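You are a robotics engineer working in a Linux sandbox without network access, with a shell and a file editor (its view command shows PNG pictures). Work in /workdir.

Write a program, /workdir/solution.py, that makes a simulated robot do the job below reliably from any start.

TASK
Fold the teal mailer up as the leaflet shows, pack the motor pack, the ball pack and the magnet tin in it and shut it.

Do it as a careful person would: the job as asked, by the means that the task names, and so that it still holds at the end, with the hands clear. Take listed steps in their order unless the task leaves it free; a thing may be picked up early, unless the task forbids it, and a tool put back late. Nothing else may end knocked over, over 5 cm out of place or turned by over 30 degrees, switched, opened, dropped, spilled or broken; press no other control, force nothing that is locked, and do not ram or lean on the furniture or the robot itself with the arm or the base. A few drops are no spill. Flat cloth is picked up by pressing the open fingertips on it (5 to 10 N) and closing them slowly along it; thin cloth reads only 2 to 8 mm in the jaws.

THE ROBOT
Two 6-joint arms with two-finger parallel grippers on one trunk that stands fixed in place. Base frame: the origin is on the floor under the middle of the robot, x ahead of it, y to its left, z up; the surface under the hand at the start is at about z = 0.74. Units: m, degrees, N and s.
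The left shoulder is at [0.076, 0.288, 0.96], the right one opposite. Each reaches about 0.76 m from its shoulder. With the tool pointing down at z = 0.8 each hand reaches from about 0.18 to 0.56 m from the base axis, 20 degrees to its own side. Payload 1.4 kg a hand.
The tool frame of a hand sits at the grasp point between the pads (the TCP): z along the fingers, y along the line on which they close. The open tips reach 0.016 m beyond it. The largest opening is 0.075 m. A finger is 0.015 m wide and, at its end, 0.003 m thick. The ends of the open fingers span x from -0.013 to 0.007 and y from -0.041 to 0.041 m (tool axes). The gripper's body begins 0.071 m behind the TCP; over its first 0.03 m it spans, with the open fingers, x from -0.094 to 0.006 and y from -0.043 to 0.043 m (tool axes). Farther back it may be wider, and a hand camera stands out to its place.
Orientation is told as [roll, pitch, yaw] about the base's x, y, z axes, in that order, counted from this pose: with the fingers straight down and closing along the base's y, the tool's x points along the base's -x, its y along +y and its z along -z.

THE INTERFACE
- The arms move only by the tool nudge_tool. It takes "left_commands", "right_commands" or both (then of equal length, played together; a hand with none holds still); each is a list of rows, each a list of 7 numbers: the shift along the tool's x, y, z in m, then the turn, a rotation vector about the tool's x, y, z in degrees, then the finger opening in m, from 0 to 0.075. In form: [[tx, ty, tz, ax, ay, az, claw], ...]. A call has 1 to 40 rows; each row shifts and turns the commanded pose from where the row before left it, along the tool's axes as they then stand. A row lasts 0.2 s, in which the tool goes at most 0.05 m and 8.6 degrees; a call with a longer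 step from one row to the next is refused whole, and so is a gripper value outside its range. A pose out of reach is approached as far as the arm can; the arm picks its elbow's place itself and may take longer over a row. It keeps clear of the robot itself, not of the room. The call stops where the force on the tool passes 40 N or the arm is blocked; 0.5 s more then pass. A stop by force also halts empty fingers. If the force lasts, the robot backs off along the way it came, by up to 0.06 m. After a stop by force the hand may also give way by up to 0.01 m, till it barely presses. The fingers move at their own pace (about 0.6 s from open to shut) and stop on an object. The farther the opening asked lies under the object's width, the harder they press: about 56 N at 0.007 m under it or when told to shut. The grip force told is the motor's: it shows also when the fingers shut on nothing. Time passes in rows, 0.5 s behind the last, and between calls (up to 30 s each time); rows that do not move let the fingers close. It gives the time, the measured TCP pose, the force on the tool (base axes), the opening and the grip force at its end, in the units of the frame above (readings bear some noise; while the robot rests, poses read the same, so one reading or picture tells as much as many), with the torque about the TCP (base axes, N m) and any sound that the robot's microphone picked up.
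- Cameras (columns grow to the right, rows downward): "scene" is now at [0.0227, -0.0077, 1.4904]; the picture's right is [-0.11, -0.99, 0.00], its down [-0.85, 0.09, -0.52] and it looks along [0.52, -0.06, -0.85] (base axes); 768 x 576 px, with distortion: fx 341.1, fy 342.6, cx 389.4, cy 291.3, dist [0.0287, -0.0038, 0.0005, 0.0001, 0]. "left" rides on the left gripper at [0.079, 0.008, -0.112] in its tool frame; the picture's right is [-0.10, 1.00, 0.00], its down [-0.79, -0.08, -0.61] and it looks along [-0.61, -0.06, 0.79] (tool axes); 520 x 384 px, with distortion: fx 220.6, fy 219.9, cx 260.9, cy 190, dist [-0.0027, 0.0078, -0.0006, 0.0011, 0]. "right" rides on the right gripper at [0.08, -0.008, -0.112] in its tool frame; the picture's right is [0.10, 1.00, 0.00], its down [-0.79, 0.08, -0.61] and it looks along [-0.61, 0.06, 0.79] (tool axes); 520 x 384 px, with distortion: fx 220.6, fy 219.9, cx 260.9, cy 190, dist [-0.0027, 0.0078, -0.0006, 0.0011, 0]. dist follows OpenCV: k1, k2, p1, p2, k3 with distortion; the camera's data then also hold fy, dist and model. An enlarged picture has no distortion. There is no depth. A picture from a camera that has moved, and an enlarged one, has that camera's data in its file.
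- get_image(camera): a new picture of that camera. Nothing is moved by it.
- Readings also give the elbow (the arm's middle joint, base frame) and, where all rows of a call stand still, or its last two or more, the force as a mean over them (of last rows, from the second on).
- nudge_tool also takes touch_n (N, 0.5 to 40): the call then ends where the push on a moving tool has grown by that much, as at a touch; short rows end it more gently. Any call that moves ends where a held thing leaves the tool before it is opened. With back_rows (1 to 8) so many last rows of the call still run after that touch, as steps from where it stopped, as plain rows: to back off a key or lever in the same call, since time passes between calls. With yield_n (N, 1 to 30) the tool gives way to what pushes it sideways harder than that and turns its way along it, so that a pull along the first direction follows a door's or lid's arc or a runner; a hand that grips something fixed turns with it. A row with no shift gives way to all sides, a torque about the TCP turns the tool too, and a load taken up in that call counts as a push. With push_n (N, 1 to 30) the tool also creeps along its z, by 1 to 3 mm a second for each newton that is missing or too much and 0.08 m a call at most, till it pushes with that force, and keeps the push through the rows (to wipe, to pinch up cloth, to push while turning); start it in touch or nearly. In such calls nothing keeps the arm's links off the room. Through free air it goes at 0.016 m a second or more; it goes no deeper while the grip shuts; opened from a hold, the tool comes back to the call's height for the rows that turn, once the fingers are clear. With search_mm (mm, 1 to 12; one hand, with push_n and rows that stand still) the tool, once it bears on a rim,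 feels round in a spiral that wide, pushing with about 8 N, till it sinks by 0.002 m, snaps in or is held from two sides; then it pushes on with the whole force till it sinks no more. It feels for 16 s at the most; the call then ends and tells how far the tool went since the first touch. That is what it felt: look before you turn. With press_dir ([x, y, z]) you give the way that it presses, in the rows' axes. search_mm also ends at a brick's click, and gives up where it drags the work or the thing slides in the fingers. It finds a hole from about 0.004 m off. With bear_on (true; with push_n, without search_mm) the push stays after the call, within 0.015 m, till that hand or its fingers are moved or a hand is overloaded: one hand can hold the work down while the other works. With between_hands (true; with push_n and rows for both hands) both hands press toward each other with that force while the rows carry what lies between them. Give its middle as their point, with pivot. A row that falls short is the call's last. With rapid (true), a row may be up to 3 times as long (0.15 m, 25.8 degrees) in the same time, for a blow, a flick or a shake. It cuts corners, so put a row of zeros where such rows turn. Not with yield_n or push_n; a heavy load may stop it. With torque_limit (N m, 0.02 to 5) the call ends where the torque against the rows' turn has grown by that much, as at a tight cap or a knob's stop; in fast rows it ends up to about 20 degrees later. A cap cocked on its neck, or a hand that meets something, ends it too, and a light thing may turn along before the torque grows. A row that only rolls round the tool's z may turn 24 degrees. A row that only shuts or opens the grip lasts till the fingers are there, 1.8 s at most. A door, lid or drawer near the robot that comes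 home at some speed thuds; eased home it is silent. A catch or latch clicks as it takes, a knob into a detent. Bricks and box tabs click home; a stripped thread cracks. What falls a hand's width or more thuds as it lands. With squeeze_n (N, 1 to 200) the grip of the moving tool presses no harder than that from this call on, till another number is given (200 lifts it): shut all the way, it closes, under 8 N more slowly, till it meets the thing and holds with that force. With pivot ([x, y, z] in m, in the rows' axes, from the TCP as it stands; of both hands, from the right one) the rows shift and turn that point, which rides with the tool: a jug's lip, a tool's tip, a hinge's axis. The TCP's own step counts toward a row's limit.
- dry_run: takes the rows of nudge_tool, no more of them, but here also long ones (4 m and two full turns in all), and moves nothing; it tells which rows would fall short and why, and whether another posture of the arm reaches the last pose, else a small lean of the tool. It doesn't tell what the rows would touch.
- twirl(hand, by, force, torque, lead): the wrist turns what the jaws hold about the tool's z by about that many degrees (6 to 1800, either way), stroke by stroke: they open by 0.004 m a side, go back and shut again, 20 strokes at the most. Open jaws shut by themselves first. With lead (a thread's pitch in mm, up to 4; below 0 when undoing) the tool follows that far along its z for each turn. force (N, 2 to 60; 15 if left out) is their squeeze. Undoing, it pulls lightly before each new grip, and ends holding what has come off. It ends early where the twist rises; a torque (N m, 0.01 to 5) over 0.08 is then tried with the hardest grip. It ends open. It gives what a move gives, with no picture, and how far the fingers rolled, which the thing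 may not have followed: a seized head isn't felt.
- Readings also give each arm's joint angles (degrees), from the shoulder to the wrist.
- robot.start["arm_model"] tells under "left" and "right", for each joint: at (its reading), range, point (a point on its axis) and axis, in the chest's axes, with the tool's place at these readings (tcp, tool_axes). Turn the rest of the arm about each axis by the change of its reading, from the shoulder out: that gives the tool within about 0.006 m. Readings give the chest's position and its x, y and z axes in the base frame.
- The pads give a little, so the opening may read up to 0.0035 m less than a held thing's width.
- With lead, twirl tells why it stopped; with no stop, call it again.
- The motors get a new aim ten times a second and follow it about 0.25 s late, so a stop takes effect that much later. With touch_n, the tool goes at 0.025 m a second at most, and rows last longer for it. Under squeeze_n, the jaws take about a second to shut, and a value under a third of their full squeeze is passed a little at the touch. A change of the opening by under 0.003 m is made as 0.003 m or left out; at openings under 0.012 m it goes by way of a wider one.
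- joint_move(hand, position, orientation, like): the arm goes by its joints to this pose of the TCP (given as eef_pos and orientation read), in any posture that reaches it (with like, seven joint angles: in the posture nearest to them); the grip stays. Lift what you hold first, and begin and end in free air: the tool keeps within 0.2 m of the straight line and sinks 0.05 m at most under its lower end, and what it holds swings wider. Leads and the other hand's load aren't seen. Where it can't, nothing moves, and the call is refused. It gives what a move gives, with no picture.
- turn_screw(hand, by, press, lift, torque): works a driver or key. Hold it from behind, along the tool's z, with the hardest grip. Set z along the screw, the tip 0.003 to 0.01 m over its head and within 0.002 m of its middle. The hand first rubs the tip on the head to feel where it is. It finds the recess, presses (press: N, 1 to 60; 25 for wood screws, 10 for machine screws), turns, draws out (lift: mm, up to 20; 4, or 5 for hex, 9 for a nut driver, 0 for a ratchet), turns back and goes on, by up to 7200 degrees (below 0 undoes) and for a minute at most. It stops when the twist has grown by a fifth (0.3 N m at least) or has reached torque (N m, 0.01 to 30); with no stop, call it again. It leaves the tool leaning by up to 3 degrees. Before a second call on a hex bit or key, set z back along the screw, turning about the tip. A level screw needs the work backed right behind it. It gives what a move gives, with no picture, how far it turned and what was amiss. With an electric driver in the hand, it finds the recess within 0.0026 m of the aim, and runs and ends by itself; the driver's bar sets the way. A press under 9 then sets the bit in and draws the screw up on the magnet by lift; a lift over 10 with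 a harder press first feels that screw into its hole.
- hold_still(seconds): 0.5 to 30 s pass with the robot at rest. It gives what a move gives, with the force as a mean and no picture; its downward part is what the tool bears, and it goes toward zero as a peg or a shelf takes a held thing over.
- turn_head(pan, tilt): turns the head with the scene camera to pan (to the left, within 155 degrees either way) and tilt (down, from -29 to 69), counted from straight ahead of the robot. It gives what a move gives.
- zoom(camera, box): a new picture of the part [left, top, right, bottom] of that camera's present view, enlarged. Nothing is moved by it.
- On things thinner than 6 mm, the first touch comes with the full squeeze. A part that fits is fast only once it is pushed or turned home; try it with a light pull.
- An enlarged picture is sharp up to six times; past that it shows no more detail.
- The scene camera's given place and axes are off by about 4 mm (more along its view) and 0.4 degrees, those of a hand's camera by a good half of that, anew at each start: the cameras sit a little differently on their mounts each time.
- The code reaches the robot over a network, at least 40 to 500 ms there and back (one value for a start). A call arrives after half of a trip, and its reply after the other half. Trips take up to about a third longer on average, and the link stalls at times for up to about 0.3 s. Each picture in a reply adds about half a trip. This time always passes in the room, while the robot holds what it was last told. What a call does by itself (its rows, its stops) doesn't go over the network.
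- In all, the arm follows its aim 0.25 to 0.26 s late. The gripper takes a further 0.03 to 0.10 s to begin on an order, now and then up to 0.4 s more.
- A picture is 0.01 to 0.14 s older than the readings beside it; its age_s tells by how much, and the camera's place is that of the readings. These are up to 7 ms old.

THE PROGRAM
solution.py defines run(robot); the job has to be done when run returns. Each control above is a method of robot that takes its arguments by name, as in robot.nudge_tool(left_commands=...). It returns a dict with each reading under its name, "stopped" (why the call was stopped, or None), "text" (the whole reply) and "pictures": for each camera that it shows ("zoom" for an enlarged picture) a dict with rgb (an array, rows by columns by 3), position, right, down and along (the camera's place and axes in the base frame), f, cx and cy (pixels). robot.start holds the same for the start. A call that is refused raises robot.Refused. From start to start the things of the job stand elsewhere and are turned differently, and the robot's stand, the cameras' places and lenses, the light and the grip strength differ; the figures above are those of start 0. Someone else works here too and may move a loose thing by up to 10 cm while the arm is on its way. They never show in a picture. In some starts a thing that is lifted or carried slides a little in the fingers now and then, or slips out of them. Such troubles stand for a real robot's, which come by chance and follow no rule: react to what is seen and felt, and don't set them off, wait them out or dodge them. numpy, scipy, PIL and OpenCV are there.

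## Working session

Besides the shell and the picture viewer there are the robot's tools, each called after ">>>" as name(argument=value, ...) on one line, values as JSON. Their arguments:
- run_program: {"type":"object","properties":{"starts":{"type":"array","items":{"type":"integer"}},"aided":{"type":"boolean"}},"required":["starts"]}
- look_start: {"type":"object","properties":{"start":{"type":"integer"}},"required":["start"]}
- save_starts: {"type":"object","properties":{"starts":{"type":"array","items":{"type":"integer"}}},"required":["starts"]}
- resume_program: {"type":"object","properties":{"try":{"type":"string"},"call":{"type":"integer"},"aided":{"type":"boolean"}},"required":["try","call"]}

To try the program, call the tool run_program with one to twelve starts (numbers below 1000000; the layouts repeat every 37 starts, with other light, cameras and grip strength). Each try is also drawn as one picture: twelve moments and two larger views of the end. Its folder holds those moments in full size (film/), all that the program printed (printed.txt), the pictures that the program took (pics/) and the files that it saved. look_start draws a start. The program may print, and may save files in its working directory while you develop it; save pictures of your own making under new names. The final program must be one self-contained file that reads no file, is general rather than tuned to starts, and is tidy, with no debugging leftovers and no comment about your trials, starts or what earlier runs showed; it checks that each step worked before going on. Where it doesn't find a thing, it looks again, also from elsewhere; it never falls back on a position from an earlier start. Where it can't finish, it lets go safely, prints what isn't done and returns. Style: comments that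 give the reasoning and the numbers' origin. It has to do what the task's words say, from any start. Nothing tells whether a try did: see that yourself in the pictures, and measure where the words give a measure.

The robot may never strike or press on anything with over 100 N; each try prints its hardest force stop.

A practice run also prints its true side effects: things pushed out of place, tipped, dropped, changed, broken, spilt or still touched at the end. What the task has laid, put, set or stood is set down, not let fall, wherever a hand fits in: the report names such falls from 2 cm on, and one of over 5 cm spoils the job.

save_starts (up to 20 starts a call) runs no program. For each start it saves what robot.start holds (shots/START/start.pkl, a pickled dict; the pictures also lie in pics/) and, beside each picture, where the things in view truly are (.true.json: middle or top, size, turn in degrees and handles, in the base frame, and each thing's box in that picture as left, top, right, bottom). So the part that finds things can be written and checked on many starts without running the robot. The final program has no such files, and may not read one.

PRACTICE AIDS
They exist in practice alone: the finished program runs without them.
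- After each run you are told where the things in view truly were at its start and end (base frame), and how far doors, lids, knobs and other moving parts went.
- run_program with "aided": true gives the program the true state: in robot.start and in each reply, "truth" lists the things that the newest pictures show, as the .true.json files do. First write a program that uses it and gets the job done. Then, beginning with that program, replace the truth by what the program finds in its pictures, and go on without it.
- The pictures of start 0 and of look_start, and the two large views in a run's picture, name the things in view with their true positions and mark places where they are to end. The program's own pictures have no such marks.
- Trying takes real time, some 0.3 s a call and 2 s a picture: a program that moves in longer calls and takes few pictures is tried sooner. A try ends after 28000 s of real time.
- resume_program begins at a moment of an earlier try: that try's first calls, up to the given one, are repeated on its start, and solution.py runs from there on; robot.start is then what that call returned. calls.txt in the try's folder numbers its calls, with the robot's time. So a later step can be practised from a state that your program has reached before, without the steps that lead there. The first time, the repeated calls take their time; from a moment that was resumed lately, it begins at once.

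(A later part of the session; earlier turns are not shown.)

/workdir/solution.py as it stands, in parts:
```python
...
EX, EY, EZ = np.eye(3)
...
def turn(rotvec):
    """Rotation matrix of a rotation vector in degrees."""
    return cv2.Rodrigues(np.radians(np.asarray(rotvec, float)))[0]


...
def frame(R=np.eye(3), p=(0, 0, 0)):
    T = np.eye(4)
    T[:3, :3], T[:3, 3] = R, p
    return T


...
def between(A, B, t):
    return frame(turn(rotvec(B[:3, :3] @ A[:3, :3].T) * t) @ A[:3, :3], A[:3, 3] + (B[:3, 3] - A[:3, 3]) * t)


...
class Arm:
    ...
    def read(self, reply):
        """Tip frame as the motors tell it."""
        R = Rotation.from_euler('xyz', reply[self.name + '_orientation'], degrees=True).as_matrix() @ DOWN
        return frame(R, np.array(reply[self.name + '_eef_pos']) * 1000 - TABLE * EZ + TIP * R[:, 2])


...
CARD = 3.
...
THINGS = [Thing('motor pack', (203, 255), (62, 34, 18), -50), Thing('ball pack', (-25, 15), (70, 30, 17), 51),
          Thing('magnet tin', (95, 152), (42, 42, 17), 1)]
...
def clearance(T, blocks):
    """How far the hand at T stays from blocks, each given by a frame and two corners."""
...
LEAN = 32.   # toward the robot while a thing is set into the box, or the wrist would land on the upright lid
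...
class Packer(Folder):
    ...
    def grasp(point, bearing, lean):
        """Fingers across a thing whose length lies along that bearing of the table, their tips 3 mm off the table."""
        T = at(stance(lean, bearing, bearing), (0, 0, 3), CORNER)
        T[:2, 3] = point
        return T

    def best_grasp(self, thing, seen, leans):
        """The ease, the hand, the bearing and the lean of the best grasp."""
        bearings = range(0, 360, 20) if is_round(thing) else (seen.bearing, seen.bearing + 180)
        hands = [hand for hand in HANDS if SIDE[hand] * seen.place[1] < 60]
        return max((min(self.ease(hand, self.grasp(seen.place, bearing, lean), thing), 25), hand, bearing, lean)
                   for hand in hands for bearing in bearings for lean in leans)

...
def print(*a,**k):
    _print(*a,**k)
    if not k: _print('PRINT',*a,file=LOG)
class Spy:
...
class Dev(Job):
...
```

>>> run_program(starts=[56,20,21,22,23,47,45,38], aided=true)

```text
start 56: the program ran to its end; ended at 847 s after 313 calls; force stops 0; side effects: none; picture: runs/079_start56/film.png
truly, at the start (base frame, m): teal mailer middle [0.336, -0.001, 0.741], turned -78.0 degrees; motor pack middle [0.279, 0.286, 0.749], turned -99.0 degrees; teal mailer inside top [0.34, 0.0, 0.743], turned -78.0 degrees; ball pack middle [0.417, 0.238, 0.748], turned 21.0 degrees; magnet tin middle [0.353, -0.45, 0.748], turned -162.0 degrees; teal mailer right wall top middle [0.37, -0.162, 0.741], turned to 0.0 degrees (shut 90.0, open 0.0); teal mailer left outer wall middle [0.308, 0.126, 0.741], turned to -0.0 degrees (shut 90.0, open 0.0); teal mailer right outer wall middle [0.363, -0.128, 0.741], turned to -0.0 degrees (shut 90.0, open 0.0); teal mailer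 right inner wall middle [0.377, -0.196, 0.741], turned to 0.0 degrees (shut 90.0, open 0.0); teal mailer left wall top middle [0.301, 0.16, 0.741], turned to 0.0 degrees (shut 90.0, open 0.0); teal mailer left front ear middle [0.229, 0.097, 0.741], turned to -0.0 degrees (shut 90.0, open 0.0); teal mailer left back ear middle [0.393, 0.132, 0.741], turned to 0.0 degrees (shut 90.0, open 0.0); teal mailer left inner wall middle [0.294, 0.193, 0.741], turned to 0.0 degrees (shut 90.0, open 0.0); teal mailer right front ear middle [0.278, -0.135, 0.741], turned to -0.0 degrees (shut 90.0, open 0.0); teal mailer right back ear middle [0.443, -0.1, 0.741], turned to 0.0 degrees (shut 90.0, open 0.0); teal mailer front wall middle [0.252, -0.019, 0.741], turned to 0.0 degrees (shut 90.0, open 0.0)
truly, at the end (base frame, m): teal mailer middle [0.377, 0.007, 0.741], turned -90.0 degrees; ball pack middle [0.378, -0.045, 0.751], turned 0.0 degrees; teal mailer left wall top middle [0.377, 0.102, 0.805], turned to 82.6 degrees (shut 90.0, open 0.0); teal mailer right wall top middle [0.377, -0.088, 0.805], turned to 82.7 degrees (shut 90.0, open 0.0); teal mailer left outer wall middle [0.377, 0.106, 0.773], turned to 89.6 degrees (shut 90.0, open 0.0); teal mailer right outer wall middle [0.377, -0.091, 0.773], turned to 89.6 degrees (shut 90.0, open 0.0); teal mailer right lid wing middle [0.377, -0.08, 0.781], turned to 89.0 degrees (shut 90.0, open 0.0); teal mailer left inner wall middle [0.377, 0.099, 0.774], turned to 96.7 degrees (shut 90.0, open 0.0); teal mailer left lid wing middle [0.377, 0.093, 0.781], turned to 92.8 degrees (shut 90.0, open 0.0); teal mailer left front ear middle [0.346, 0.102, 0.772], turned to 89.5 degrees (shut 90.0, open 0.0); teal mailer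 right inner wall middle [0.377, -0.084, 0.774], turned to 96.6 degrees (shut 90.0, open 0.0); teal mailer right front ear middle [0.346, -0.088, 0.772], turned to 89.5 degrees (shut 90.0, open 0.0); teal mailer lid middle [0.377, 0.007, 0.804], turned to 89.6 degrees (shut 90.0, open 0.0); teal mailer tuck flap middle [0.325, 0.007, 0.775], turned to 90.0 degrees (shut 90.0, open 0.0); teal mailer back wall middle [0.43, 0.007, 0.773], turned to 91.2 degrees (shut 90.0, open 0.0); teal mailer front wall middle [0.322, 0.007, 0.773], turned to 89.1 degrees (shut 90.0, open 0.0)
truly, parts that move: teal mailer right wall top turns from 90 (shut) to 0 (open) degrees: 0 at the start, -0.3 to 98.3 on the way, 82.7 at the end; teal mailer left outer wall turns from 90 (shut) to 0 (open) degrees: -0 at the start, -0.2 to 90.1 on the way, 89.6 at the end; teal mailer right outer wall turns from 90 (shut) to 0 (open) degrees: -0 at the start, -0.1 to 89.9 on the way, 89.6 at the end; teal mailer right inner wall turns from 90 (shut) to 0 (open) degrees: 0 at the start, 0 to 108.4 on the way, 96.6 at the end; teal mailer left wall top turns from 90 (shut) to 0 (open) degrees: 0 at the start, -0.7 to 98.6 on the way, 82.6 at the end; teal mailer left front ear turns from 90 (shut) to 0 (open) degrees: -0 at the start, -27.8 to 151.8 on the way, 89.5 at the end; teal mailer left back ear turns from 90 (shut) to 0 (open) degrees: 0 at the start, -40.7 to 147 on the way, 89.5 at the end; teal mailer left inner wall turns from 90 (shut) to 0 (open) degrees: 0 at the start, 0 to 110.3 on the way, 96.7 at the end
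DONE

start 20: the program ran to its end; ended at 648 s after 380 calls; force stops 0; side effects: none; picture: runs/079_start20/film.png
truly, at the start (base frame, m): teal mailer middle [0.492, -0.158, 0.741], turned -98.0 degrees; motor pack middle [0.459, 0.225, 0.749], turned -79.0 degrees; teal mailer inside top [0.496, -0.159, 0.743], turned -98.0 degrees; ball pack middle [0.531, 0.262, 0.748], turned -106.0 degrees; magnet tin middle [0.528, -0.401, 0.748], turned 134.0 degrees; teal mailer front wall middle [0.407, -0.146, 0.741], turned to 0.0 degrees (shut 90.0, open 0.0); teal mailer right front ear middle [0.392, -0.264, 0.741], turned to -0.0 degrees (shut 90.0, open 0.0); teal mailer left front ear middle [0.425, -0.029, 0.741], turned to -0.0 degrees (shut 90.0, open 0.0); teal mailer right outer wall middle [0.474, -0.287, 0.741], turned to -0.0 degrees (shut 90.0, open 0.0); teal mailer left outer wall middle [0.51, -0.029, 0.741], turned to -0.0 degrees (shut 90.0, open 0.0); teal mailer right wall top middle [0.469, -0.321, 0.741], turned to 0.0 degrees (shut 90.0, open 0.0); teal mailer left wall top middle [0.514, 0.005, 0.741], turned to 0.0 degrees (shut 90.0, open 0.0); teal mailer right inner wall middle [0.465, -0.355, 0.741], turned to 0.0 degrees (shut 90.0, open 0.0); teal mailer back wall middle [0.577, -0.17, 0.741], turned to -0.0 degrees (shut 90.0, open 0.0); teal mailer left inner wall middle [0.519, 0.039, 0.741], turned to 0.0 degrees (shut 90.0, open 0.0); teal mailer left back ear middle [0.591, -0.052, 0.741], turned to 0.0 degrees (shut 90.0, open 0.0)
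truly, at the end (base frame, m): teal mailer middle [0.378, -0.19, 0.741], turned -44.0 degrees; motor pack middle [0.346, -0.149, 0.752], turned 43.0 degrees; teal mailer inside top [0.381, -0.187, 0.743], turned -44.0 degrees; ball pack middle [0.393, -0.051, 0.748], turned -179.0 degrees; magnet tin middle [0.361, -0.441, 0.748], turned 89.0 degrees; teal mailer front wall middle [0.34, -0.23, 0.773], turned to 89.4 degrees (shut 90.0, open 0.0); teal mailer right wall top middle [0.447, -0.256, 0.805], turned to 81.4 degrees (shut 90.0, open 0.0); teal mailer tuck flap middle [0.41, -0.156, 0.937], turned to 0.7 degrees (shut 90.0, open 0.0); teal mailer right front ear middle [0.426, -0.278, 0.772], turned to 89.5 degrees (shut 90.0, open 0.0); teal mailer right lid wing middle [0.493, -0.23, 0.857], turned to 0.1 degrees (shut 90.0, open 0.0); teal mailer right inner wall middle [0.444, -0.253, 0.775], turned to 97.9 degrees (shut 90.0, open 0.0); teal mailer right outer wall middle [0.449, -0.258, 0.773], turned to 89.6 degrees (shut 90.0, open 0.0); teal mailer lid middle [0.413, -0.154, 0.857], turned to 1.1 degrees (shut 90.0, open 0.0); teal mailer left wall top middle [0.309, -0.125, 0.805], turned to 82.5 degrees (shut 90.0, open 0.0); teal mailer left inner wall middle [0.312, -0.127, 0.774], turned to 96.8 degrees (shut 90.0, open 0.0); teal mailer back wall middle [0.415, -0.152, 0.773], turned to 91.1 degrees (shut 90.0, open 0.0)
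truly, parts that move: teal mailer front wall turns from 90 (shut) to 0 (open) degrees: 0 at the start, -0.5 to 148.9 on the way, 89.4 at the end; teal mailer right front ear turns from 90 (shut) to 0 (open) degrees: -0 at the start, -29.9 to 147.9 on the way, 89.5 at the end; teal mailer left front ear turns from 90 (shut) to 0 (open) degrees: -0 at the start, -29.9 to 152.1 on the way, 89.5 at the end; teal mailer right outer wall turns from 90 (shut) to 0 (open) degrees: -0 at the start, -0 to 90.3 on the way, 89.6 at the end; teal mailer left outer wall turns from 90 (shut) to 0 (open) degrees: -0 at the start, -0.3 to 90.4 on the way, 89.6 at the end; teal mailer right wall top turns from 90 (shut) to 0 (open) degrees: 0 at the start, -0.3 to 99.5 on the way, 81.4 at the end; teal mailer left wall top turns from 90 (shut) to 0 (open) degrees: 0 at the start, -0.7 to 99.4 on the way, 82.5 at the end; teal mailer right inner wall turns from 90 (shut) to 0 (open) degrees: 0 at the start, 0 to 111.6 on the way, 97.9 at the end
Trying to pack the ball pack: the mailer is not as it was expected
Trying to set the mailer in place: the right hand cannot reach [ 411. -295.   89.]
Trying to set the mailer in place: the right hand cannot reach [ 410. -295.   89.]
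Trying to set the mailer in place: the right hand cannot reach [ 411. -295.   89.]
Trying to set the mailer in place: the right hand cannot reach [ 411. -295.   89.]
Trying to set the mailer in place: the right hand cannot reach [ 411. -295.   89.]
Trying to set the mailer in place: the right hand cannot reach [ 411. -295.   89.]
 call last):
  File "solution.py", line 1841, in run
    (exp if 'exp' in globals() else Job.work)(s); print('DONE')
    ~~~~~~~~~~~~~~~~~~~~~~~~~~~~~~~~~~~~~~~~~^^^
  File "solution.py", line 1743, in work
    raise Trouble(f'could not {name}')
<run_path>.Trouble: could not set the mailer in place

start 21: the program ran to its end; ended at 719 s after 292 calls; force stops 0; side effects: none; picture: runs/079_start21/film.png
truly, at the start (base frame, m): teal mailer middle [0.408, 0.068, 0.741], turned -73.0 degrees; motor pack middle [0.412, 0.386, 0.749], turned 56.0 degrees; teal mailer inside top [0.412, 0.07, 0.743], turned -73.0 degrees; ball pack middle [0.491, 0.453, 0.748], turned -103.0 degrees; magnet tin middle [0.451, -0.236, 0.748], turned 59.0 degrees; shirt basket middle [0.715, -0.455, 0.785], turned 180.0 degrees; yellow t-shirt middle [0.724, -0.458, 0.776], its own corners (two of the hem, then the upper outer ends) [[0.72, -0.379, 0.745], [0.728, -0.451, 0.745], [0.626, -0.507, 0.745], [0.801, -0.403, 0.745]], the middle of its top edge [0.701, -0.542, 0.749], 20% lying open; teal mailer right inner wall middle [0.465, -0.122, 0.741], turned to 0.0 degrees (shut 90.0, open 0.0); teal mailer left inner wall middle [0.35, 0.259, 0.741], turned to 0.0 degrees (shut 90.0, open 0.0); teal mailer right wall top middle [0.456, -0.089, 0.741], turned to 0.0 degrees (shut 90.0, open 0.0); teal mailer right front ear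 middle [0.362, -0.07, 0.741], turned to -0.0 degrees (shut 90.0, open 0.0); teal mailer right outer wall middle [0.445, -0.056, 0.741], turned to -0.0 degrees (shut 90.0, open 0.0); teal mailer left wall top middle [0.36, 0.226, 0.741], turned to 0.0 degrees (shut 90.0, open 0.0)
truly, at the end (base frame, m): teal mailer middle [0.389, 0.0, 0.741], turned -90.0 degrees; ball pack middle [0.39, -0.05, 0.751], turned -179.0 degrees; teal mailer left wall top middle [0.389, 0.095, 0.805], turned to 82.5 degrees (shut 90.0, open 0.0); teal mailer right wall top middle [0.39, -0.096, 0.805], turned to 81.2 degrees (shut 90.0, open 0.0); teal mailer left outer wall middle [0.389, 0.098, 0.773], turned to 89.6 degrees (shut 90.0, open 0.0); teal mailer right outer wall middle [0.39, -0.099, 0.773], turned to 89.6 degrees (shut 90.0, open 0.0); teal mailer left inner wall middle [0.389, 0.091, 0.774], turned to 96.8 degrees (shut 90.0, open 0.0); teal mailer left front ear middle [0.358, 0.095, 0.772], turned to 89.5 degrees (shut 90.0, open 0.0); teal mailer right front ear middle [0.359, -0.096, 0.772], turned to 89.5 degrees (shut 90.0, open 0.0); teal mailer left lid wing middle [0.39, 0.086, 0.779], turned to 91.5 degrees (shut 90.0, open 0.0); teal mailer right inner wall middle [0.39, -0.092, 0.775], turned to 98.1 degrees (shut 90.0, open 0.0); teal mailer right lid wing middle [0.391, -0.088, 0.779], turned to 89.1 degrees (shut 90.0, open 0.0); teal mailer lid middle [0.39, 0.0, 0.802], turned to 91.3 degrees (shut 90.0, open 0.0); teal mailer front wall middle [0.335, -0.001, 0.773], turned to 89.2 degrees (shut 90.0, open 0.0); teal mailer tuck flap middle [0.338, -0.001, 0.772], turned to 88.2 degrees (shut 90.0, open 0.0); teal mailer back wall middle [0.443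, 0.0, 0.773], turned to 91.2 degrees (shut 90.0, open 0.0)
truly, parts that move: teal mailer right inner wall turns from 90 (shut) to 0 (open) degrees: 0 at the start, 0 to 108.2 on the way, 98.1 at the end; teal mailer left inner wall turns from 90 (shut) to 0 (open) degrees: 0 at the start, 0 to 110.3 on the way, 96.8 at the end; teal mailer right wall top turns from 90 (shut) to 0 (open) degrees: 0 at the start, -0.3 to 98.3 on the way, 81.2 at the end; teal mailer right front ear turns from 90 (shut) to 0 (open) degrees: -0 at the start, -32.5 to 149 on the way, 89.5 at the end; teal mailer right outer wall turns from 90 (shut) to 0 (open) degrees: -0 at the start, -0.1 to 89.9 on the way, 89.6 at the end; teal mailer left wall top turns from 90 (shut) to 0 (open) degrees: 0 at the start, -0.8 to 98.9 on the way, 82.5 at the end; teal mailer left outer wall turns from 90 (shut) to 0 (open) degrees: -0 at the start, -0.1 to 90.3 on the way, 89.6 at the end; teal mailer left front ear turns from 90 (shut) to 0 (open) degrees: -0 at the start, -32.5 to 149.7 on the way, 89.5 at the end
DONE

start 22: the program ran to its end; ended at 710 s after 300 calls; force stops 0; side effects: none; picture: runs/079_start22/film.png
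truly, at the start (base frame, m): teal mailer middle [0.473, 0.078, 0.741], turned -68.0 degrees; motor pack middle [0.465, 0.315, 0.749], turned 78.0 degrees; teal mailer inside top [0.476, 0.08, 0.743], turned -68.0 degrees; ball pack middle [0.529, 0.404, 0.748], turned 4.0 degrees; magnet tin middle [0.491, -0.351, 0.748], turned 116.0 degrees; teal mailer left front ear middle [0.35, 0.158, 0.741], turned to -0.0 degrees (shut 90.0, open 0.0); teal mailer left wall top middle [0.411, 0.232, 0.741], turned to 0.0 degrees (shut 90.0, open 0.0); teal mailer left inner wall middle [0.399, 0.263, 0.741], turned to 0.0 degrees (shut 90.0, open 0.0); teal mailer left outer wall middle [0.424, 0.199, 0.741], turned to -0.0 degrees (shut 90.0, open 0.0); teal mailer left back ear middle [0.507, 0.22, 0.741], turned to 0.0 degrees (shut 90.0, open 0.0); teal mailer front wall middle [0.393, 0.047, 0.741], turned to 0.0 degrees (shut 90.0, open 0.0); teal mailer right front ear middle [0.439, -0.063, 0.741], turned to -0.0 degrees (shut 90.0, open 0.0); teal mailer back wall middle [0.552, 0.11, 0.741], turned to -0.0 degrees (shut 90.0, open 0.0); teal mailer left lid wing middle [0.589, 0.244, 0.741], turned to 0.0 degrees (shut 90.0, open 0.0); teal mailer right outer wall middle [0.521, -0.042, 0.741], turned to -0.0 degrees (shut 90.0, open 0.0); teal mailer right wall top middle [0.534, -0.075, 0.741], turned to 0.0 degrees (shut 90.0, open 0.0)
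truly, at the end (base frame, m): teal mailer middle [0.391, 0.002, 0.741], turned -90.0 degrees; ball pack middle [0.39, -0.045, 0.751], turned -2.0 degrees; teal mailer right wall top middle [0.391, -0.093, 0.805], turned to 81.5 degrees (shut 90.0, open 0.0); teal mailer left wall top middle [0.392, 0.097, 0.805], turned to 81.0 degrees (shut 90.0, open 0.0); teal mailer right outer wall middle [0.391, -0.096, 0.773], turned to 89.6 degrees (shut 90.0, open 0.0); teal mailer left outer wall middle [0.392, 0.101, 0.773], turned to 89.6 degrees (shut 90.0, open 0.0); teal mailer right inner wall middle [0.391, -0.089, 0.775], turned to 97.7 degrees (shut 90.0, open 0.0); teal mailer right front ear middle [0.36, -0.093, 0.772], turned to 89.5 degrees (shut 90.0, open 0.0); teal mailer right lid wing middle [0.392, -0.085, 0.779], turned to 89.9 degrees (shut 90.0, open 0.0); teal mailer left front ear middle [0.362, 0.098, 0.772], turned to 89.5 degrees (shut 90.0, open 0.0); teal mailer left inner wall middle [0.392, 0.094, 0.775], turned to 98.2 degrees (shut 90.0, open 0.0); teal mailer left lid wing middle [0.393, 0.089, 0.779], turned to 89.9 degrees (shut 90.0, open 0.0); teal mailer lid middle [0.392, 0.002, 0.802], turned to 91.3 degrees (shut 90.0, open 0.0); teal mailer front wall middle [0.337, 0.003, 0.773], turned to 89.2 degrees (shut 90.0, open 0.0); teal mailer tuck flap middle [0.34, 0.003, 0.772], turned to 88.3 degrees (shut 90.0, open 0.0); teal mailer back wall middle [0.445, 0.002, 0.773], turned to 91.2 degrees (shut 90.0, open 0.0)
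truly, parts that move: teal mailer left front ear turns from 90 (shut) to 0 (open) degrees: -0 at the start, -49 to 148.4 on the way, 89.5 at the end; teal mailer left wall top turns from 90 (shut) to 0 (open) degrees: 0 at the start, -0.8 to 98.1 on the way, 81 at the end; teal mailer left inner wall turns from 90 (shut) to 0 (open) degrees: 0 at the start, 0 to 110 on the way, 98.2 at the end; teal mailer left outer wall turns from 90 (shut) to 0 (open) degrees: -0 at the start, -0.2 to 90 on the way, 89.6 at the end; teal mailer left back ear turns from 90 (shut) to 0 (open) degrees: 0 at the start, -49.9 to 146.2 on the way, 89.5 at the end; teal mailer front wall turns from 90 (shut) to 0 (open) degrees: 0 at the start, -2.2 to 153.7 on the way, 89.2 at the end; teal mailer right front ear turns from 90 (shut) to 0 (open) degrees: -0 at the start, -49 to 148.6 on the way, 89.5 at the end; teal mailer back wall turns from 90 (shut) to 0 (open) degrees: -0 at the start, -0 to 153.8 on the way, 91.2 at the end
DONE

start 23: the program ran to its end; ended at 774 s after 305 calls; force stops 0; side effects: none; picture: runs/079_start23/film.png
truly, at the start (base frame, m): teal mailer middle [0.337, 0.023, 0.741], turned -85.0 degrees; motor pack middle [0.272, 0.403, 0.749], turned -109.0 degrees; teal mailer inside top [0.341, 0.023, 0.743], turned -85.0 degrees; ball pack middle [0.389, 0.4, 0.748], turned 9.0 degrees; magnet tin middle [0.368, -0.266, 0.748], turned 154.0 degrees; teal mailer front wall middle [0.252, 0.016, 0.741], turned to 0.0 degrees (shut 90.0, open 0.0); teal mailer left inner wall middle [0.319, 0.221, 0.741], turned to 0.0 degrees (shut 90.0, open 0.0); teal mailer right front ear middle [0.264, -0.103, 0.741], turned to -0.0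 degrees (shut 90.0, open 0.0); teal mailer left wall top middle [0.322, 0.187, 0.741], turned to 0.0 degrees (shut 90.0, open 0.0); teal mailer right outer wall middle [0.348, -0.106, 0.741], turned to -0.0 degrees (shut 90.0, open 0.0); teal mailer left outer wall middle [0.326, 0.153, 0.741], turned to -0.0 degrees (shut 90.0, open 0.0); teal mailer left back ear middle [0.41, 0.149, 0.741], turned to 0.0 degrees (shut 90.0, open 0.0); teal mailer right wall top middle [0.351, -0.141, 0.741], turned to 0.0 degrees (shut 90.0, open 0.0); teal mailer left front ear middle [0.243, 0.134, 0.741], turned to -0.0 degrees (shut 90.0, open 0.0); teal mailer back wall middle [0.422, 0.031, 0.741], turned to -0.0 degrees (shut 90.0, open 0.0); teal mailer right inner wall middle [0.354, -0.175, 0.741], turned to 0.0 degrees (shut 90.0, open 0.0)
truly, at the end (base frame, m): teal mailer middle [0.378, -0.002, 0.741], turned -90.0 degrees; ball pack middle [0.379, -0.053, 0.751], turned 0.0 degrees; teal mailer right wall top middle [0.379, -0.097, 0.805], turned to 83.3 degrees (shut 90.0, open 0.0); teal mailer left wall top middle [0.378, 0.093, 0.805], turned to 83.0 degrees (shut 90.0, open 0.0); teal mailer right outer wall middle [0.379, -0.101, 0.773], turned to 89.6 degrees (shut 90.0, open 0.0); teal mailer left outer wall middle [0.378, 0.096, 0.773], turned to 89.6 degrees (shut 90.0, open 0.0); teal mailer right front ear middle [0.348, -0.097, 0.772], turned to 89.5 degrees (shut 90.0, open 0.0); teal mailer right inner wall middle [0.379, -0.093, 0.774], turned to 96.0 degrees (shut 90.0, open 0.0); teal mailer right lid wing middle [0.38, -0.089, 0.779], turned to 90.2 degrees (shut 90.0, open 0.0); teal mailer left inner wall middle [0.378, 0.089, 0.774], turned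 to 96.3 degrees (shut 90.0, open 0.0); teal mailer left front ear middle [0.347, 0.093, 0.772], turned to 89.5 degrees (shut 90.0, open 0.0); teal mailer left lid wing middle [0.379, 0.084, 0.779], turned to 91.3 degrees (shut 90.0, open 0.0); teal mailer lid middle [0.379, -0.002, 0.802], turned to 91.5 degrees (shut 90.0, open 0.0); teal mailer front wall middle [0.324, -0.002, 0.773], turned to 89.3 degrees (shut 90.0, open 0.0); teal mailer tuck flap middle [0.327, -0.002, 0.772], turned to 88.1 degrees (shut 90.0, open 0.0); teal mailer back wall middle [0.432, -0.002, 0.773], turned to 91.0 degrees (shut 90.0, open 0.0)
truly, parts that move: teal mailer front wall turns from 90 (shut) to 0 (open) degrees: 0 at the start, -0.1 to 151.1 on the way, 89.3 at the end; teal mailer left inner wall turns from 90 (shut) to 0 (open) degrees: 0 at the start, 0 to 110 on the way, 96.3 at the end; teal mailer right front ear turns from 90 (shut) to 0 (open) degrees: -0 at the start, -39 to 148.2 on the way, 89.5 at the end; teal mailer left wall top turns from 90 (shut) to 0 (open) degrees: 0 at the start, -0.7 to 98.7 on the way, 83 at the end; teal mailer right outer wall turns from 90 (shut) to 0 (open) degrees: -0 at the start, -0.1 to 89.8 on the way, 89.6 at the end; teal mailer left outer wall turns from 90 (shut) to 0 (open) degrees: -0 at the start, -0.1 to 90 on the way, 89.6 at the end; teal mailer left back ear turns from 90 (shut) to 0 (open) degrees: 0 at the start, -59.2 to 149.1 on the way, 89.5 at the end; teal mailer right wall top turns from 90 (shut) to 0 (open) degrees: 0 at the start, -0.5 to 98.5 on the way, 83.3 at the end
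DONE

start 47: the program ran to its end; ended at 748 s after 305 calls; force stops 0; side effects: none; picture: runs/079_start47/film.png
truly, at the start (base frame, m): teal mailer middle [0.465, -0.09, 0.741], turned -69.0 degrees; motor pack middle [0.436, 0.247, 0.749], turned 51.0 degrees; teal mailer inside top [0.468, -0.088, 0.743], turned -69.0 degrees; ball pack middle [0.539, 0.246, 0.748], turned -30.0 degrees; magnet tin middle [0.491, -0.409, 0.748], turned -66.0 degrees; teal mailer right front ear middle [0.43, -0.231, 0.741], turned to -0.0 degrees (shut 90.0, open 0.0); teal mailer front wall middle [0.385, -0.121, 0.741], turned to 0.0 degrees (shut 90.0, open 0.0); teal mailer right outer wall middle [0.512, -0.211, 0.741], turned to -0.0 degrees (shut 90.0, open 0.0); teal mailer right wall top middle [0.525, -0.243, 0.741], turned to 0.0 degrees (shut 90.0, open 0.0); teal mailer right inner wall middle [0.538, -0.275, 0.741], turned to 0.0 degrees (shut 90.0, open 0.0); teal mailer left inner wall middle [0.392, 0.096, 0.741], turned to 0.0 degrees (shut 90.0, open 0.0); teal mailer left front ear middle [0.343, -0.01, 0.741], turned to -0.0 degrees (shut 90.0, open 0.0); teal mailer left wall top middle [0.404, 0.064, 0.741], turned to 0.0 degrees (shut 90.0, open 0.0); teal mailer right back ear middle [0.587, -0.169, 0.741], turned to 0.0 degrees (shut 90.0, open 0.0); teal mailer left outer wall middle [0.417, 0.031, 0.741], turned to -0.0 degrees (shut 90.0, open 0.0); teal mailer back wall middle [0.544, -0.058, 0.741], turned to -0.0 degrees (shut 90.0, open 0.0)
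truly, at the end (base frame, m): teal mailer middle [0.378, 0.001, 0.741], turned -91.0 degrees; ball pack middle [0.377, -0.046, 0.751], turned -2.0 degrees; magnet tin middle [0.376, 0.002, 0.751], turned -126.0 degrees; teal mailer right wall top middle [0.376, -0.094, 0.805], turned to 81.3 degrees (shut 90.0, open 0.0); teal mailer left wall top middle [0.38, 0.096, 0.805], turned to 81.6 degrees (shut 90.0, open 0.0); teal mailer right outer wall middle [0.376, -0.098, 0.773], turned to 89.6 degrees (shut 90.0, open 0.0); teal mailer right front ear middle [0.345, -0.094, 0.772], turned to 89.5 degrees (shut 90.0, open 0.0); teal mailer right inner wall middle [0.376, -0.091, 0.775], turned to 98.0 degrees (shut 90.0, open 0.0); teal mailer right lid wing middle [0.377, -0.086, 0.779], turned to 91.3 degrees (shut 90.0, open 0.0); teal mailer left outer wall middle [0.38, 0.099, 0.773], turned to 89.6 degrees (shut 90.0, open 0.0); teal mailer left front ear middle [0.349, 0.096, 0.772], turned to 89.5 degrees (shut 90.0, open 0.0); teal mailer left inner wall middle [0.38, 0.092, 0.775], turned to 97.7 degrees (shut 90.0, open 0.0); teal mailer left lid wing middle [0.381, 0.088, 0.779], turned to 89.1 degrees (shut 90.0, open 0.0); teal mailer lid middle [0.378, 0.001, 0.802], turned to 91.3 degrees (shut 90.0, open 0.0); teal mailer front wall middle [0.323, 0.002, 0.773], turned to 89.2 degrees (shut 90.0, open 0.0); teal mailer tuck flap middle [0.326, 0.002, 0.772], turned to 88.3 degrees (shut 90.0, open 0.0)
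truly, parts that move: teal mailer right front ear turns from 90 (shut) to 0 (open) degrees: -0 at the start, -37.8 to 151.9 on the way, 89.5 at the end; teal mailer front wall turns from 90 (shut) to 0 (open) degrees: 0 at the start, -0.8 to 150.8 on the way, 89.2 at the end; teal mailer right outer wall turns from 90 (shut) to 0 (open) degrees: -0 at the start, -0.1 to 90 on the way, 89.6 at the end; teal mailer right wall top turns from 90 (shut) to 0 (open) degrees: 0 at the start, -0.6 to 98.2 on the way, 81.3 at the end; teal mailer right inner wall turns from 90 (shut) to 0 (open) degrees: 0 at the start, 0 to 111 on the way, 98 at the end; teal mailer left inner wall turns from 90 (shut) to 0 (open) degrees: 0 at the start, -0.1 to 105.5 on the way, 97.7 at the end; teal mailer left front ear turns from 90 (shut) to 0 (open) degrees: -0 at the start, -37.8 to 150.8 on the way, 89.5 at the end; teal mailer left wall top turns from 90 (shut) to 0 (open) degrees: 0 at the start, -0.6 to 98 on the way, 81.6 at the end
DONE

start 45: the program ran to its end; ended at 728 s after 299 calls; force stops 0; side effects: none; picture: runs/079_start45/film.png
truly, at the start (base frame, m): teal mailer middle [0.471, -0.128, 0.741], turned -61.0 degrees; motor pack middle [0.368, 0.263, 0.749], turned 98.0 degrees; teal mailer inside top [0.474, -0.126, 0.743], turned -61.0 degrees; ball pack middle [0.5, 0.264, 0.748], turned 3.0 degrees; magnet tin middle [0.457, -0.38, 0.748], turned 27.0 degrees; teal mailer front wall middle [0.397, -0.17, 0.741], turned to 0.0 degrees (shut 90.0, open 0.0); teal mailer right front ear middle [0.456, -0.273, 0.741], turned to -0.0 degrees (shut 90.0, open 0.0); teal mailer left inner wall middle [0.373, 0.046, 0.741], turned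 to 0.0 degrees (shut 90.0, open 0.0); teal mailer left front ear middle [0.339, -0.066, 0.741], turned to -0.0 degrees (shut 90.0, open 0.0); teal mailer right outer wall middle [0.535, -0.241, 0.741], turned to -0.0 degrees (shut 90.0, open 0.0); teal mailer left wall top middle [0.39, 0.016, 0.741], turned to 0.0 degrees (shut 90.0, open 0.0); teal mailer right wall top middle [0.552, -0.272, 0.741], turned to 0.0 degrees (shut 90.0, open 0.0); teal mailer left outer wall middle [0.407, -0.015, 0.741], turned to -0.0 degrees (shut 90.0, open 0.0); teal mailer right inner wall middle [0.568, -0.301, 0.741], turned to 0.0 degrees (shut 90.0, open 0.0); teal mailer back wall middle [0.545, -0.086, 0.741], turned to -0.0 degrees (shut 90.0, open 0.0); teal mailer right back ear middle [0.602, -0.19, 0.741], turned to 0.0 degrees (shut 90.0, open 0.0)
truly, at the end (base frame, m): teal mailer middle [0.377, 0.006, 0.741], turned -89.0 degrees; ball pack middle [0.378, -0.048, 0.751], turned 1.0 degrees; teal mailer left wall top middle [0.376, 0.101, 0.805], turned to 81.8 degrees (shut 90.0, open 0.0); teal mailer right wall top middle [0.378, -0.089, 0.805], turned to 81.1 degrees (shut 90.0, open 0.0); teal mailer left outer wall middle [0.376, 0.104, 0.773], turned to 89.6 degrees (shut 90.0, open 0.0); teal mailer right outer wall middle [0.378, -0.093, 0.773], turned to 89.6 degrees (shut 90.0, open 0.0); teal mailer left front ear middle [0.345, 0.101, 0.772], turned to 89.5 degrees (shut 90.0, open 0.0); teal mailer left inner wall middle [0.376, 0.097, 0.775], turned to 97.5 degrees (shut 90.0, open 0.0); teal mailer right inner wall middle [0.378, -0.085, 0.775], turned to 98.1 degrees (shut 90.0, open 0.0); teal mailer right lid wing middle [0.379, -0.081,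 0.779], turned to 89.4 degrees (shut 90.0, open 0.0); teal mailer right front ear middle [0.347, -0.089, 0.772], turned to 89.5 degrees (shut 90.0, open 0.0); teal mailer left lid wing middle [0.377, 0.092, 0.779], turned to 91.8 degrees (shut 90.0, open 0.0); teal mailer lid middle [0.377, 0.006, 0.802], turned to 91.3 degrees (shut 90.0, open 0.0); teal mailer front wall middle [0.322, 0.005, 0.773], turned to 89.2 degrees (shut 90.0, open 0.0); teal mailer tuck flap middle [0.325, 0.006, 0.772], turned to 88.3 degrees (shut 90.0, open 0.0); teal mailer back wall middle [0.43, 0.006, 0.773], turned to 91.2 degrees (shut 90.0, open 0.0)
truly, parts that move: teal mailer front wall turns from 90 (shut) to 0 (open) degrees: 0 at the start, -0.5 to 151.4 on the way, 89.2 at the end; teal mailer right front ear turns from 90 (shut) to 0 (open) degrees: -0 at the start, -40.4 to 149.1 on the way, 89.5 at the end; teal mailer left inner wall turns from 90 (shut) to 0 (open) degrees: 0 at the start, 0 to 111.5 on the way, 97.5 at the end; teal mailer left front ear turns from 90 (shut) to 0 (open) degrees: -0 at the start, -40.4 to 151 on the way, 89.5 at the end; teal mailer right outer wall turns from 90 (shut) to 0 (open) degrees: -0 at the start, -0.1 to 89.8 on the way, 89.6 at the end; teal mailer left wall top turns from 90 (shut) to 0 (open) degrees: 0 at the start, -0.7 to 99.2 on the way, 81.8 at the end; teal mailer right wall top turns from 90 (shut) to 0 (open) degrees: 0 at the start, -0.4 to 98.4 on the way, 81.1 at the end; teal mailer left outer wall turns from 90 (shut) to 0 (open) degrees: -0 at the start, -0.1 to 90.3 on the way, 89.6 at the end
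DONE

start 38: the program ran to its end; ended at 785 s after 301 calls; force stops 0; side effects: none; picture: runs/079_start38/film.png
truly, at the start (base frame, m): teal mailer middle [0.441, -0.081, 0.741], turned -127.0 degrees; motor pack middle [0.447, 0.256, 0.749], turned 61.0 degrees; teal mailer inside top [0.444, -0.083, 0.743], turned -127.0 degrees; ball pack middle [0.568, 0.27, 0.748], turned 172.0 degrees; magnet tin middle [0.558, -0.366, 0.748], turned -84.0 degrees; teal mailer right outer wall middle [0.363, -0.185, 0.741], turned to -0.0 degrees (shut 90.0, open 0.0); teal mailer right wall top middle [0.343, -0.213, 0.741], turned to 0.0 degrees (shut 90.0, open 0.0); teal mailer right front ear middle [0.303, -0.126, 0.741], turned to -0.0 degrees (shut 90.0, open 0.0); teal mailer right inner wall middle [0.322, -0.24, 0.741], turned to 0.0 degrees (shut 90.0, open 0.0); teal mailer right back ear middle [0.438, -0.226, 0.741], turned to 0.0 degrees (shut 90.0, open 0.0); teal mailer front wall middle [0.373, -0.03, 0.741], turned to 0.0 degrees (shut 90.0, open 0.0); teal mailer back wall middle [0.51, -0.132, 0.741], turned to -0.0 degrees (shut 90.0, open 0.0); teal mailer right lid wing middle [0.511, -0.27, 0.741], turned to 0.0 degrees (shut 90.0, open 0.0); teal mailer lid middle [0.577, -0.182, 0.741], turned to -0.0 degrees (shut 90.0, open 0.0); teal mailer left front ear middle [0.444, 0.065, 0.741], turned to -0.0 degrees (shut 90.0, open 0.0); teal mailer left outer wall middle [0.519, 0.024, 0.741], turned to -0.0 degrees (shut 90.0, open 0.0)
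truly, at the end (base frame, m): teal mailer middle [0.388, -0.005, 0.741], turned -91.0 degrees; ball pack middle [0.386, -0.055, 0.751], turned 179.0 degrees; teal mailer left wall top middle [0.39, 0.09, 0.805], turned to 81.6 degrees (shut 90.0, open 0.0); teal mailer right wall top middle [0.387, -0.1, 0.805], turned to 83.0 degrees (shut 90.0, open 0.0); teal mailer left outer wall middle [0.39, 0.094, 0.773], turned to 89.6 degrees (shut 90.0, open 0.0); teal mailer right outer wall middle [0.387, -0.103, 0.773], turned to 89.6 degrees (shut 90.0, open 0.0); teal mailer left inner wall middle [0.39, 0.086, 0.775], turned to 97.7 degrees (shut 90.0, open 0.0); teal mailer right front ear middle [0.356, -0.1, 0.772], turned to 89.5 degrees (shut 90.0, open 0.0); teal mailer left front ear middle [0.359, 0.091, 0.772], turned to 89.5 degrees (shut 90.0, open 0.0); teal mailer right lid wing middle [0.388, -0.092, 0.779], turned to 89.1 degrees (shut 90.0, open 0.0); teal mailer right inner wall middle [0.387, -0.096, 0.774], turned to 96.3 degrees (shut 90.0, open 0.0); teal mailer left lid wing middle [0.391, 0.081, 0.779], turned to 91.3 degrees (shut 90.0, open 0.0); teal mailer lid middle [0.389, -0.005, 0.802], turned to 91.3 degrees (shut 90.0, open 0.0); teal mailer front wall middle [0.334, -0.004, 0.773], turned to 89.2 degrees (shut 90.0, open 0.0); teal mailer tuck flap middle [0.337, -0.004, 0.772], turned to 88.3 degrees (shut 90.0, open 0.0); teal mailer back wall middle [0.442, -0.006, 0.773], turned to 91.2 degrees (shut 90.0, open 0.0)
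truly, parts that move: teal mailer right outer wall turns from 90 (shut) to 0 (open) degrees: -0 at the start, -0 to 89.7 on the way, 89.6 at the end; teal mailer right wall top turns from 90 (shut) to 0 (open) degrees: 0 at the start, -0.3 to 98.5 on the way, 83 at the end; teal mailer right front ear turns from 90 (shut) to 0 (open) degrees: -0 at the start, -28.4 to 149.7 on the way, 89.5 at the end; teal mailer right inner wall turns from 90 (shut) to 0 (open) degrees: 0 at the start, 0 to 101.2 on the way, 96.3 at the end; teal mailer right back ear turns from 90 (shut) to 0 (open) degrees: 0 at the start, -50.7 to 143.3 on the way, 89.5 at the end; teal mailer front wall turns from 90 (shut) to 0 (open) degrees: 0 at the start, -0.3 to 148.6 on the way, 89.2 at the end; teal mailer back wall turns from 90 (shut) to 0 (open) degrees: -0 at the start, -0 to 153.9 on the way, 91.2 at the end; teal mailer right lid wing turns from 90 (shut) to 0 (open) degrees: 0 at the start, 0 to 147.1 on the way, 89.1 at the end
DONE
```

```bash
cd /workdir; dev/sm 079; W=210 dev/lg 079_start20 | sed -n '/STEP pack the motor/,/STEP set the mailer/p' | head -70
```

```text
== 079_start20
Cal0 CleTab40 CleTab52 LayMaiStr64 LayMaiStr72 RaiBot80 Fro89 StaBac100 StaFro111 RigBacEar117 RigBacEar128 RigFroEar132 LefBacEar136 LefBacEar149 LefFroEar153 StrBac157 LefSid170 cc RigSid189 cc FinThi210 Mot220 Bal233 
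   ~LOOKFAIL #242 box [392. 0.5 1. ] true-est [-14. -190.5 45. ] tilt 0 F 88 B 89
   PRINT Trying to pack the ball pack: the mailer is not as it was expected
 TakSto242 SetMaiPla254 
   PRINT Trying to set the mailer in place: the right hand cannot reach [ 411. -295.   89.]
 TakSto255 SetMaiPla275 
   PRINT Trying to set the mailer in place: the right hand cannot reach [ 410. -295.   89.]
 TakSto276 SetMaiPla296 
   PRINT Trying to set the mailer in place: the right hand cannot reach [ 411. -295.   89.]
 TakSto297 SetMaiPla317 
   PRINT Trying to set the mailer in place: the right hand cannot reach [ 411. -295.   89.]
 TakSto318 SetMaiPla338 
   PRINT Trying to set the mailer in place: the right hand cannot reach [ 411. -295.   89.]
 TakSto339 SetMaiPla359 
   PRINT Trying to set the mailer in place: the right hand cannot reach [ 411. -295.   89.]
 TakSto360 SetMaiPla380 
   PRINT  call last):
   END #380 real 546 s
== 079_start21
Cal0 CleTab40 LayMaiStr52 LayMaiStr59 RaiBot65 Fro74 StaBac85 StaFro96 SetMaiPla102 RigBacEar109 RigBacEar113 RigFroEar117 LefBacEar121 LefBacEar134 LefFroEar138 StrBac142 LefSid155 cc RigSid174 cc FinThi195 Mot205 Bal218 MagTin231 {moto [-49.   3.] -0 m2.1 ball [50.  5.] 2 m2.6 magn [4. 3.] -7 m0.2} RigWin244 LefWin254 CreTuc268 ShuLid276 Non292 
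   END #292 real 590 s
== 079_start22
Cal0 CleTab40 LayMaiStr52 LayMaiStr59 LayMaiStr67 RaiBot73 Fro82 StaBac93 StaFro104 RigBacEar110 RigBacEar121 RigFroEar125 LefBacEar129 LefBacEar142 LefFroEar146 StrBac150 LefSid163 cc RigSid182 cc FinThi203 Mot213 Bal226 MagTin239 {moto [-52.   3.] 1 m2.5 ball [47.  7.] -1 m4.1 magn [-0.  0.] 1 m0.4} RigWin252 LefWin262 CreTuc276 ShuLid284 [TK 38/49] Non300 
   END #300 real 596 s
== 079_start23
Cal0 CleTab40 LayMaiStr52 RaiBot60 RaiBot68 Fro75 StaBac86 [F 75/67] StaFro97 SetMaiPla103 RigBacEar110 RigBacEar114 RigFroEar118 LefBacEar122 LefBacEar135 LefFroEar139 StrBac143 LefSid156 cc RigSid175 cc FinThi196 Mot206 Mot218 Bal231 MagTin244 {moto [-48.   4.] 1 m2.5 ball [51.  5.] 1 m2.7 magn [1. 1.] 0 m0.1} RigWin257 LefWin267 CreTuc281 ShuLid289 [TK 38/48] Non305 
   END #305 real 663 s
== 079_start38
Cal0 CleTab40 LayMaiStr52 LayMaiStr60 LayMaiStr67 RaiBot74 Fro83 StaBac94 StaFro105 RigBacEar111 RigBacEar122 RigFroEar126 LefBacEar130 LefBacEar143 LefFroEar147 StrBac151 LefSid164 cc RigSid183 cc FinThi204 Mot214 Bal227 MagTin240 {moto [-49.   3.] -2 m2.5 ball [50.  6.] -0 m4.0 magn [ 2. -2.] -1 m0.4} RigWin253 LefWin263 CreTuc277 ShuLid285 [TK 38/48] Non301 
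   END #301 real 658 s
== 079_start45
Cal0 CleTab40 LayMaiStr52 LayMaiStr60 RaiBot68 Fro77 StaBac88 [F 75/65] StaFro99 RigBacEar105 RigBacEar116 RigFroEar120 LefBacEar124 LefBacEar137 LefFroEar141 StrBac145 LefSid158 cc RigSid181 cc FinThi202 Mot212 Bal225 MagTin238 {moto [-48.   1.] 0 m2.2 ball [53.  5.] 2 m2.4 magn [ 2. -1.] 3 m0.4} RigWin251 LefWin261 CreTuc275 ShuLid283 Non299 
   END #299 real 612 s
== 079_start47
Cal0 CleTab40 LayMaiStr52 LayMaiStr60 LayMaiStr68 RaiBot74 Fro83 StaBac94 StaFro105 SetMaiPla111 RigBacEar118 RigBacEar122 RigFroEar126 LefBacEar130 LefBacEar143 LefBacEar147 LefFroEar151 StrBac155 LefSid168 cc RigSid187 cc FinThi208 Mot218 Bal231 MagTin244 {moto [-53.   1.] 0 m2.5 ball [47.  5.] 0 m3.0 magn [-1. -2.] -0 m0.2} RigWin257 LefWin267 CreTuc281 ShuLid289 [TK 37/47] Non305 
   END #305 real 643 s
== 079_start56
Cal0 CleTab40 CleTab52 LayMaiStr64 LayMaiStr72 RaiBot80 RaiBot88 Fro95 StaBac106 StaFro117 SetMaiPla123 RigBacEar130 RigBacEar134 RigFroEar138 LefBacEar142 LefBacEar155 LefFroEar159 StrBac163 LefSid176 cc RigSid195 cc FinThi216 Mot226 Bal239 MagTin252 {moto [-49.   3.] -1 m2.5 ball [51.  5.] 2 m3.4 magn [-0. -2.] 3 m0.2} RigWin265 LefWin275 CreTuc289 ShuLid297 Non313 
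   END #313 real 661 s
STEP pack the motor pack #220 t=502
pick:1564 #221 | l [374 68 68] e[1.2 0.6 1.7] f[1 2 -3] g60.3
pick:1569 #223 | l [375 70 6] e[0.3 1.8 0.2] f[0 0 2] g60.3
pick:1570 #224 | l [374 71 6] e[0.2 2.1 -0.2] f[-1 -1 4] g33.0
set_down:1579 #225 | l [50 1 13] e[0.9 0.9 2.4] f[0 2 -4] g33.0
set_down:1586 #226 | l [50 1 14] e[0.9 0.9 3.1] f[0 3 -6] g41.2
pack:1652 #227 | l [41 -9 122] e[-0.2 1.3 -0. ] f[0 0 1] g41.2
pack:1653 #228 | l [380 -84 211] e[-0.6 1.4 1.3] f[0 0 -3] | r [375 -97 212] e[-3.7 1.2 1.6] f[0 -1 -5]
  ~292/337 #229 box [392. 0.5 1. ] true-est [-3. -1.5 -0. ] tilt 0 F 88 B 89
  things ball [532. 263.] 74 m0.6 d[-1. -1.] | magn [ 364. -440.] 180 m0.4 d[-3. -1.] packed moto [-49.   3.] -0 m2.3
STEP pack the ball pack #233 t=524
pick:1564 #234 | l [260 146 68] e[-0. 1. 1.6] f[0 0 -2] g56.6
pick:1569 #236 | l [262 147 7] e[-0.7 1.7 0.7] f[0 0 -1] g56.6
pick:1570 #237 | l [263 146 5] e[0.4 0.9 -0.8] f[0 0 2] g29.5
set_down:1579 #238 | l [-50 1 13] e[-0.1 0.6 2. ] f[-1 2 -4] g29.5
set_down:1586 #239 | l [-51 1 12] e[-0.4 1.2 1.7] f[0 1 -3] g37.5
pack:1652 #240 | l [-45 -10 122] e[-2.1 0.1 -0. ] f[0 0 1] g37.5
pack:1653 #241 | l [384 -84 210] e[3. 1.3 -0.3] f[0 0 1] | r [375 -98 212] e[-3.7 1.1 1.7] f[0 -1 -5]
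  ~LOOKFAIL #242 box [392. 0.5 1. ] true-est [-14. -190.5 45. ] tilt 0 F 88 B 89
PRINT Trying to pack the ball pack: the mailer is not as it was expected
STEP take stock #242 t=546
back_out:1142 #243 | l [387 -82 210] e[2.7 2.3 0. ] f[0 0 1]
back_out:1153 #244 | l [384 -83 210] e[2.7 2.4 -0. ] f[0 0 1]
back_out:1142 #245 | r [373 -97 213] e[-1.8 0.6 0.8] f[0 0 -2]
back_out:1153 #246 | r [376 -99 212] e[-2.6 0.1 1.5] f[0 0 -4]
  ~231/289 #250 box [380.1 -188.2 46.7] true-est [-2.1 -1.8 -0.7] tilt 0 F 88 B 91
  things ball [395. -49.] 1 m0.6 d[-2. -2.] | magn [ 364. -440.] 180 m0.4 d[-3. -1.] packed moto [-48.   7.] 43 m2.5
STEP set the mailer in place #254 t=551
```

View /workdir/runs/079_start20/film.png

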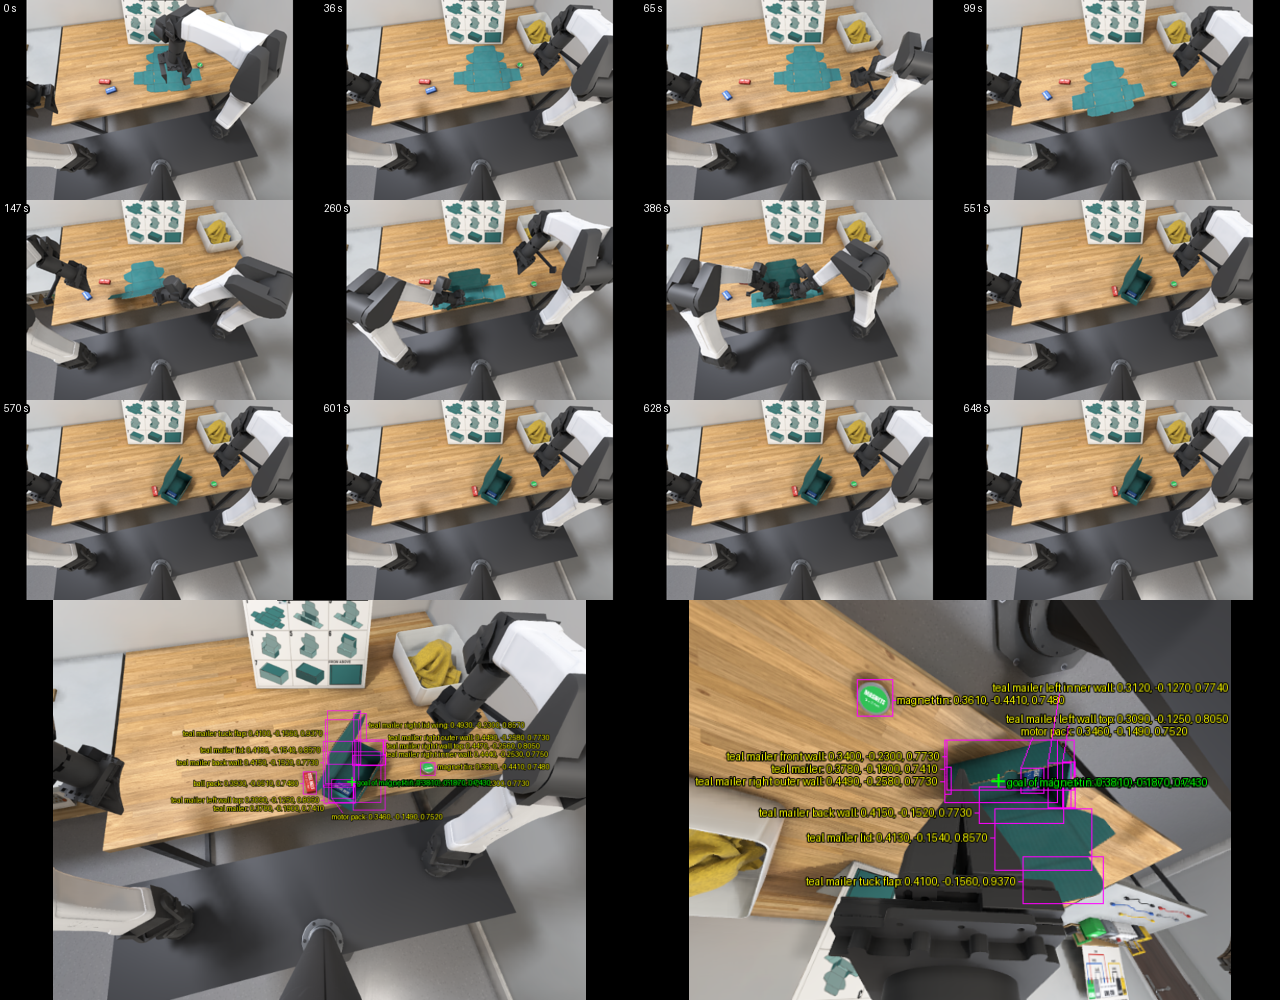

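```bash
cd /workdir; cat > dev/offl.py <<'E'
# offline: load the dev build and a state
import sys,os,types,pickle
os.makedirs('/tmp/offl',exist_ok=True); src=open('/workdir/solution.py').read(); os.chdir('/tmp/offl')
exec(src)
class _R:
    start={}; Refused=Exception
def load(p):
    s=Dev.load(Spy(_R()),open('/workdir/'+p).read()); DEV[0]=s; return s
E
cat > /tmp/t1.py <<'E'
exec(open('/workdir/dev/offl.py').read())
s=load('runs/079_start20/s233.state'); thing=THINGS[1]; seen=s.seen[thing]
ease,hand,bearing,_=s.best_grasp(thing,seen,[LEAN]); print(ease,hand,bearing,seen)
A=frame(p=28*EZ)@s.grasp(seen.place,bearing,LEAN); slot=51
T = frame(turn(EY * -8), (slot, 0, CARD + 2.4)) @ s.grasp((0, 0), 270, LEAN)
B=s.box@frame(p=(-215-slot,-8,28))@T
blocks=[(s.box, (-100, -56, 0), (100, 56, 65)), (s.box, (-142, 45, 0), (142, 65, 232))]
print([round(clearance(between(A,B,t),blocks)) for t in np.linspace(0,1,11)])
E
python3 /tmp/t1.py
```

```text
10.566467611444082 left 253.65226441735763 Seen(place=array([532.1, 263. ]), bearing=np.float64(73.65226441735761), width=30, misfit=np.float64(0.6316295661235801))
[11, -22, -18, 13, 24, 33, 34, 44, 46, 48, 50]
```

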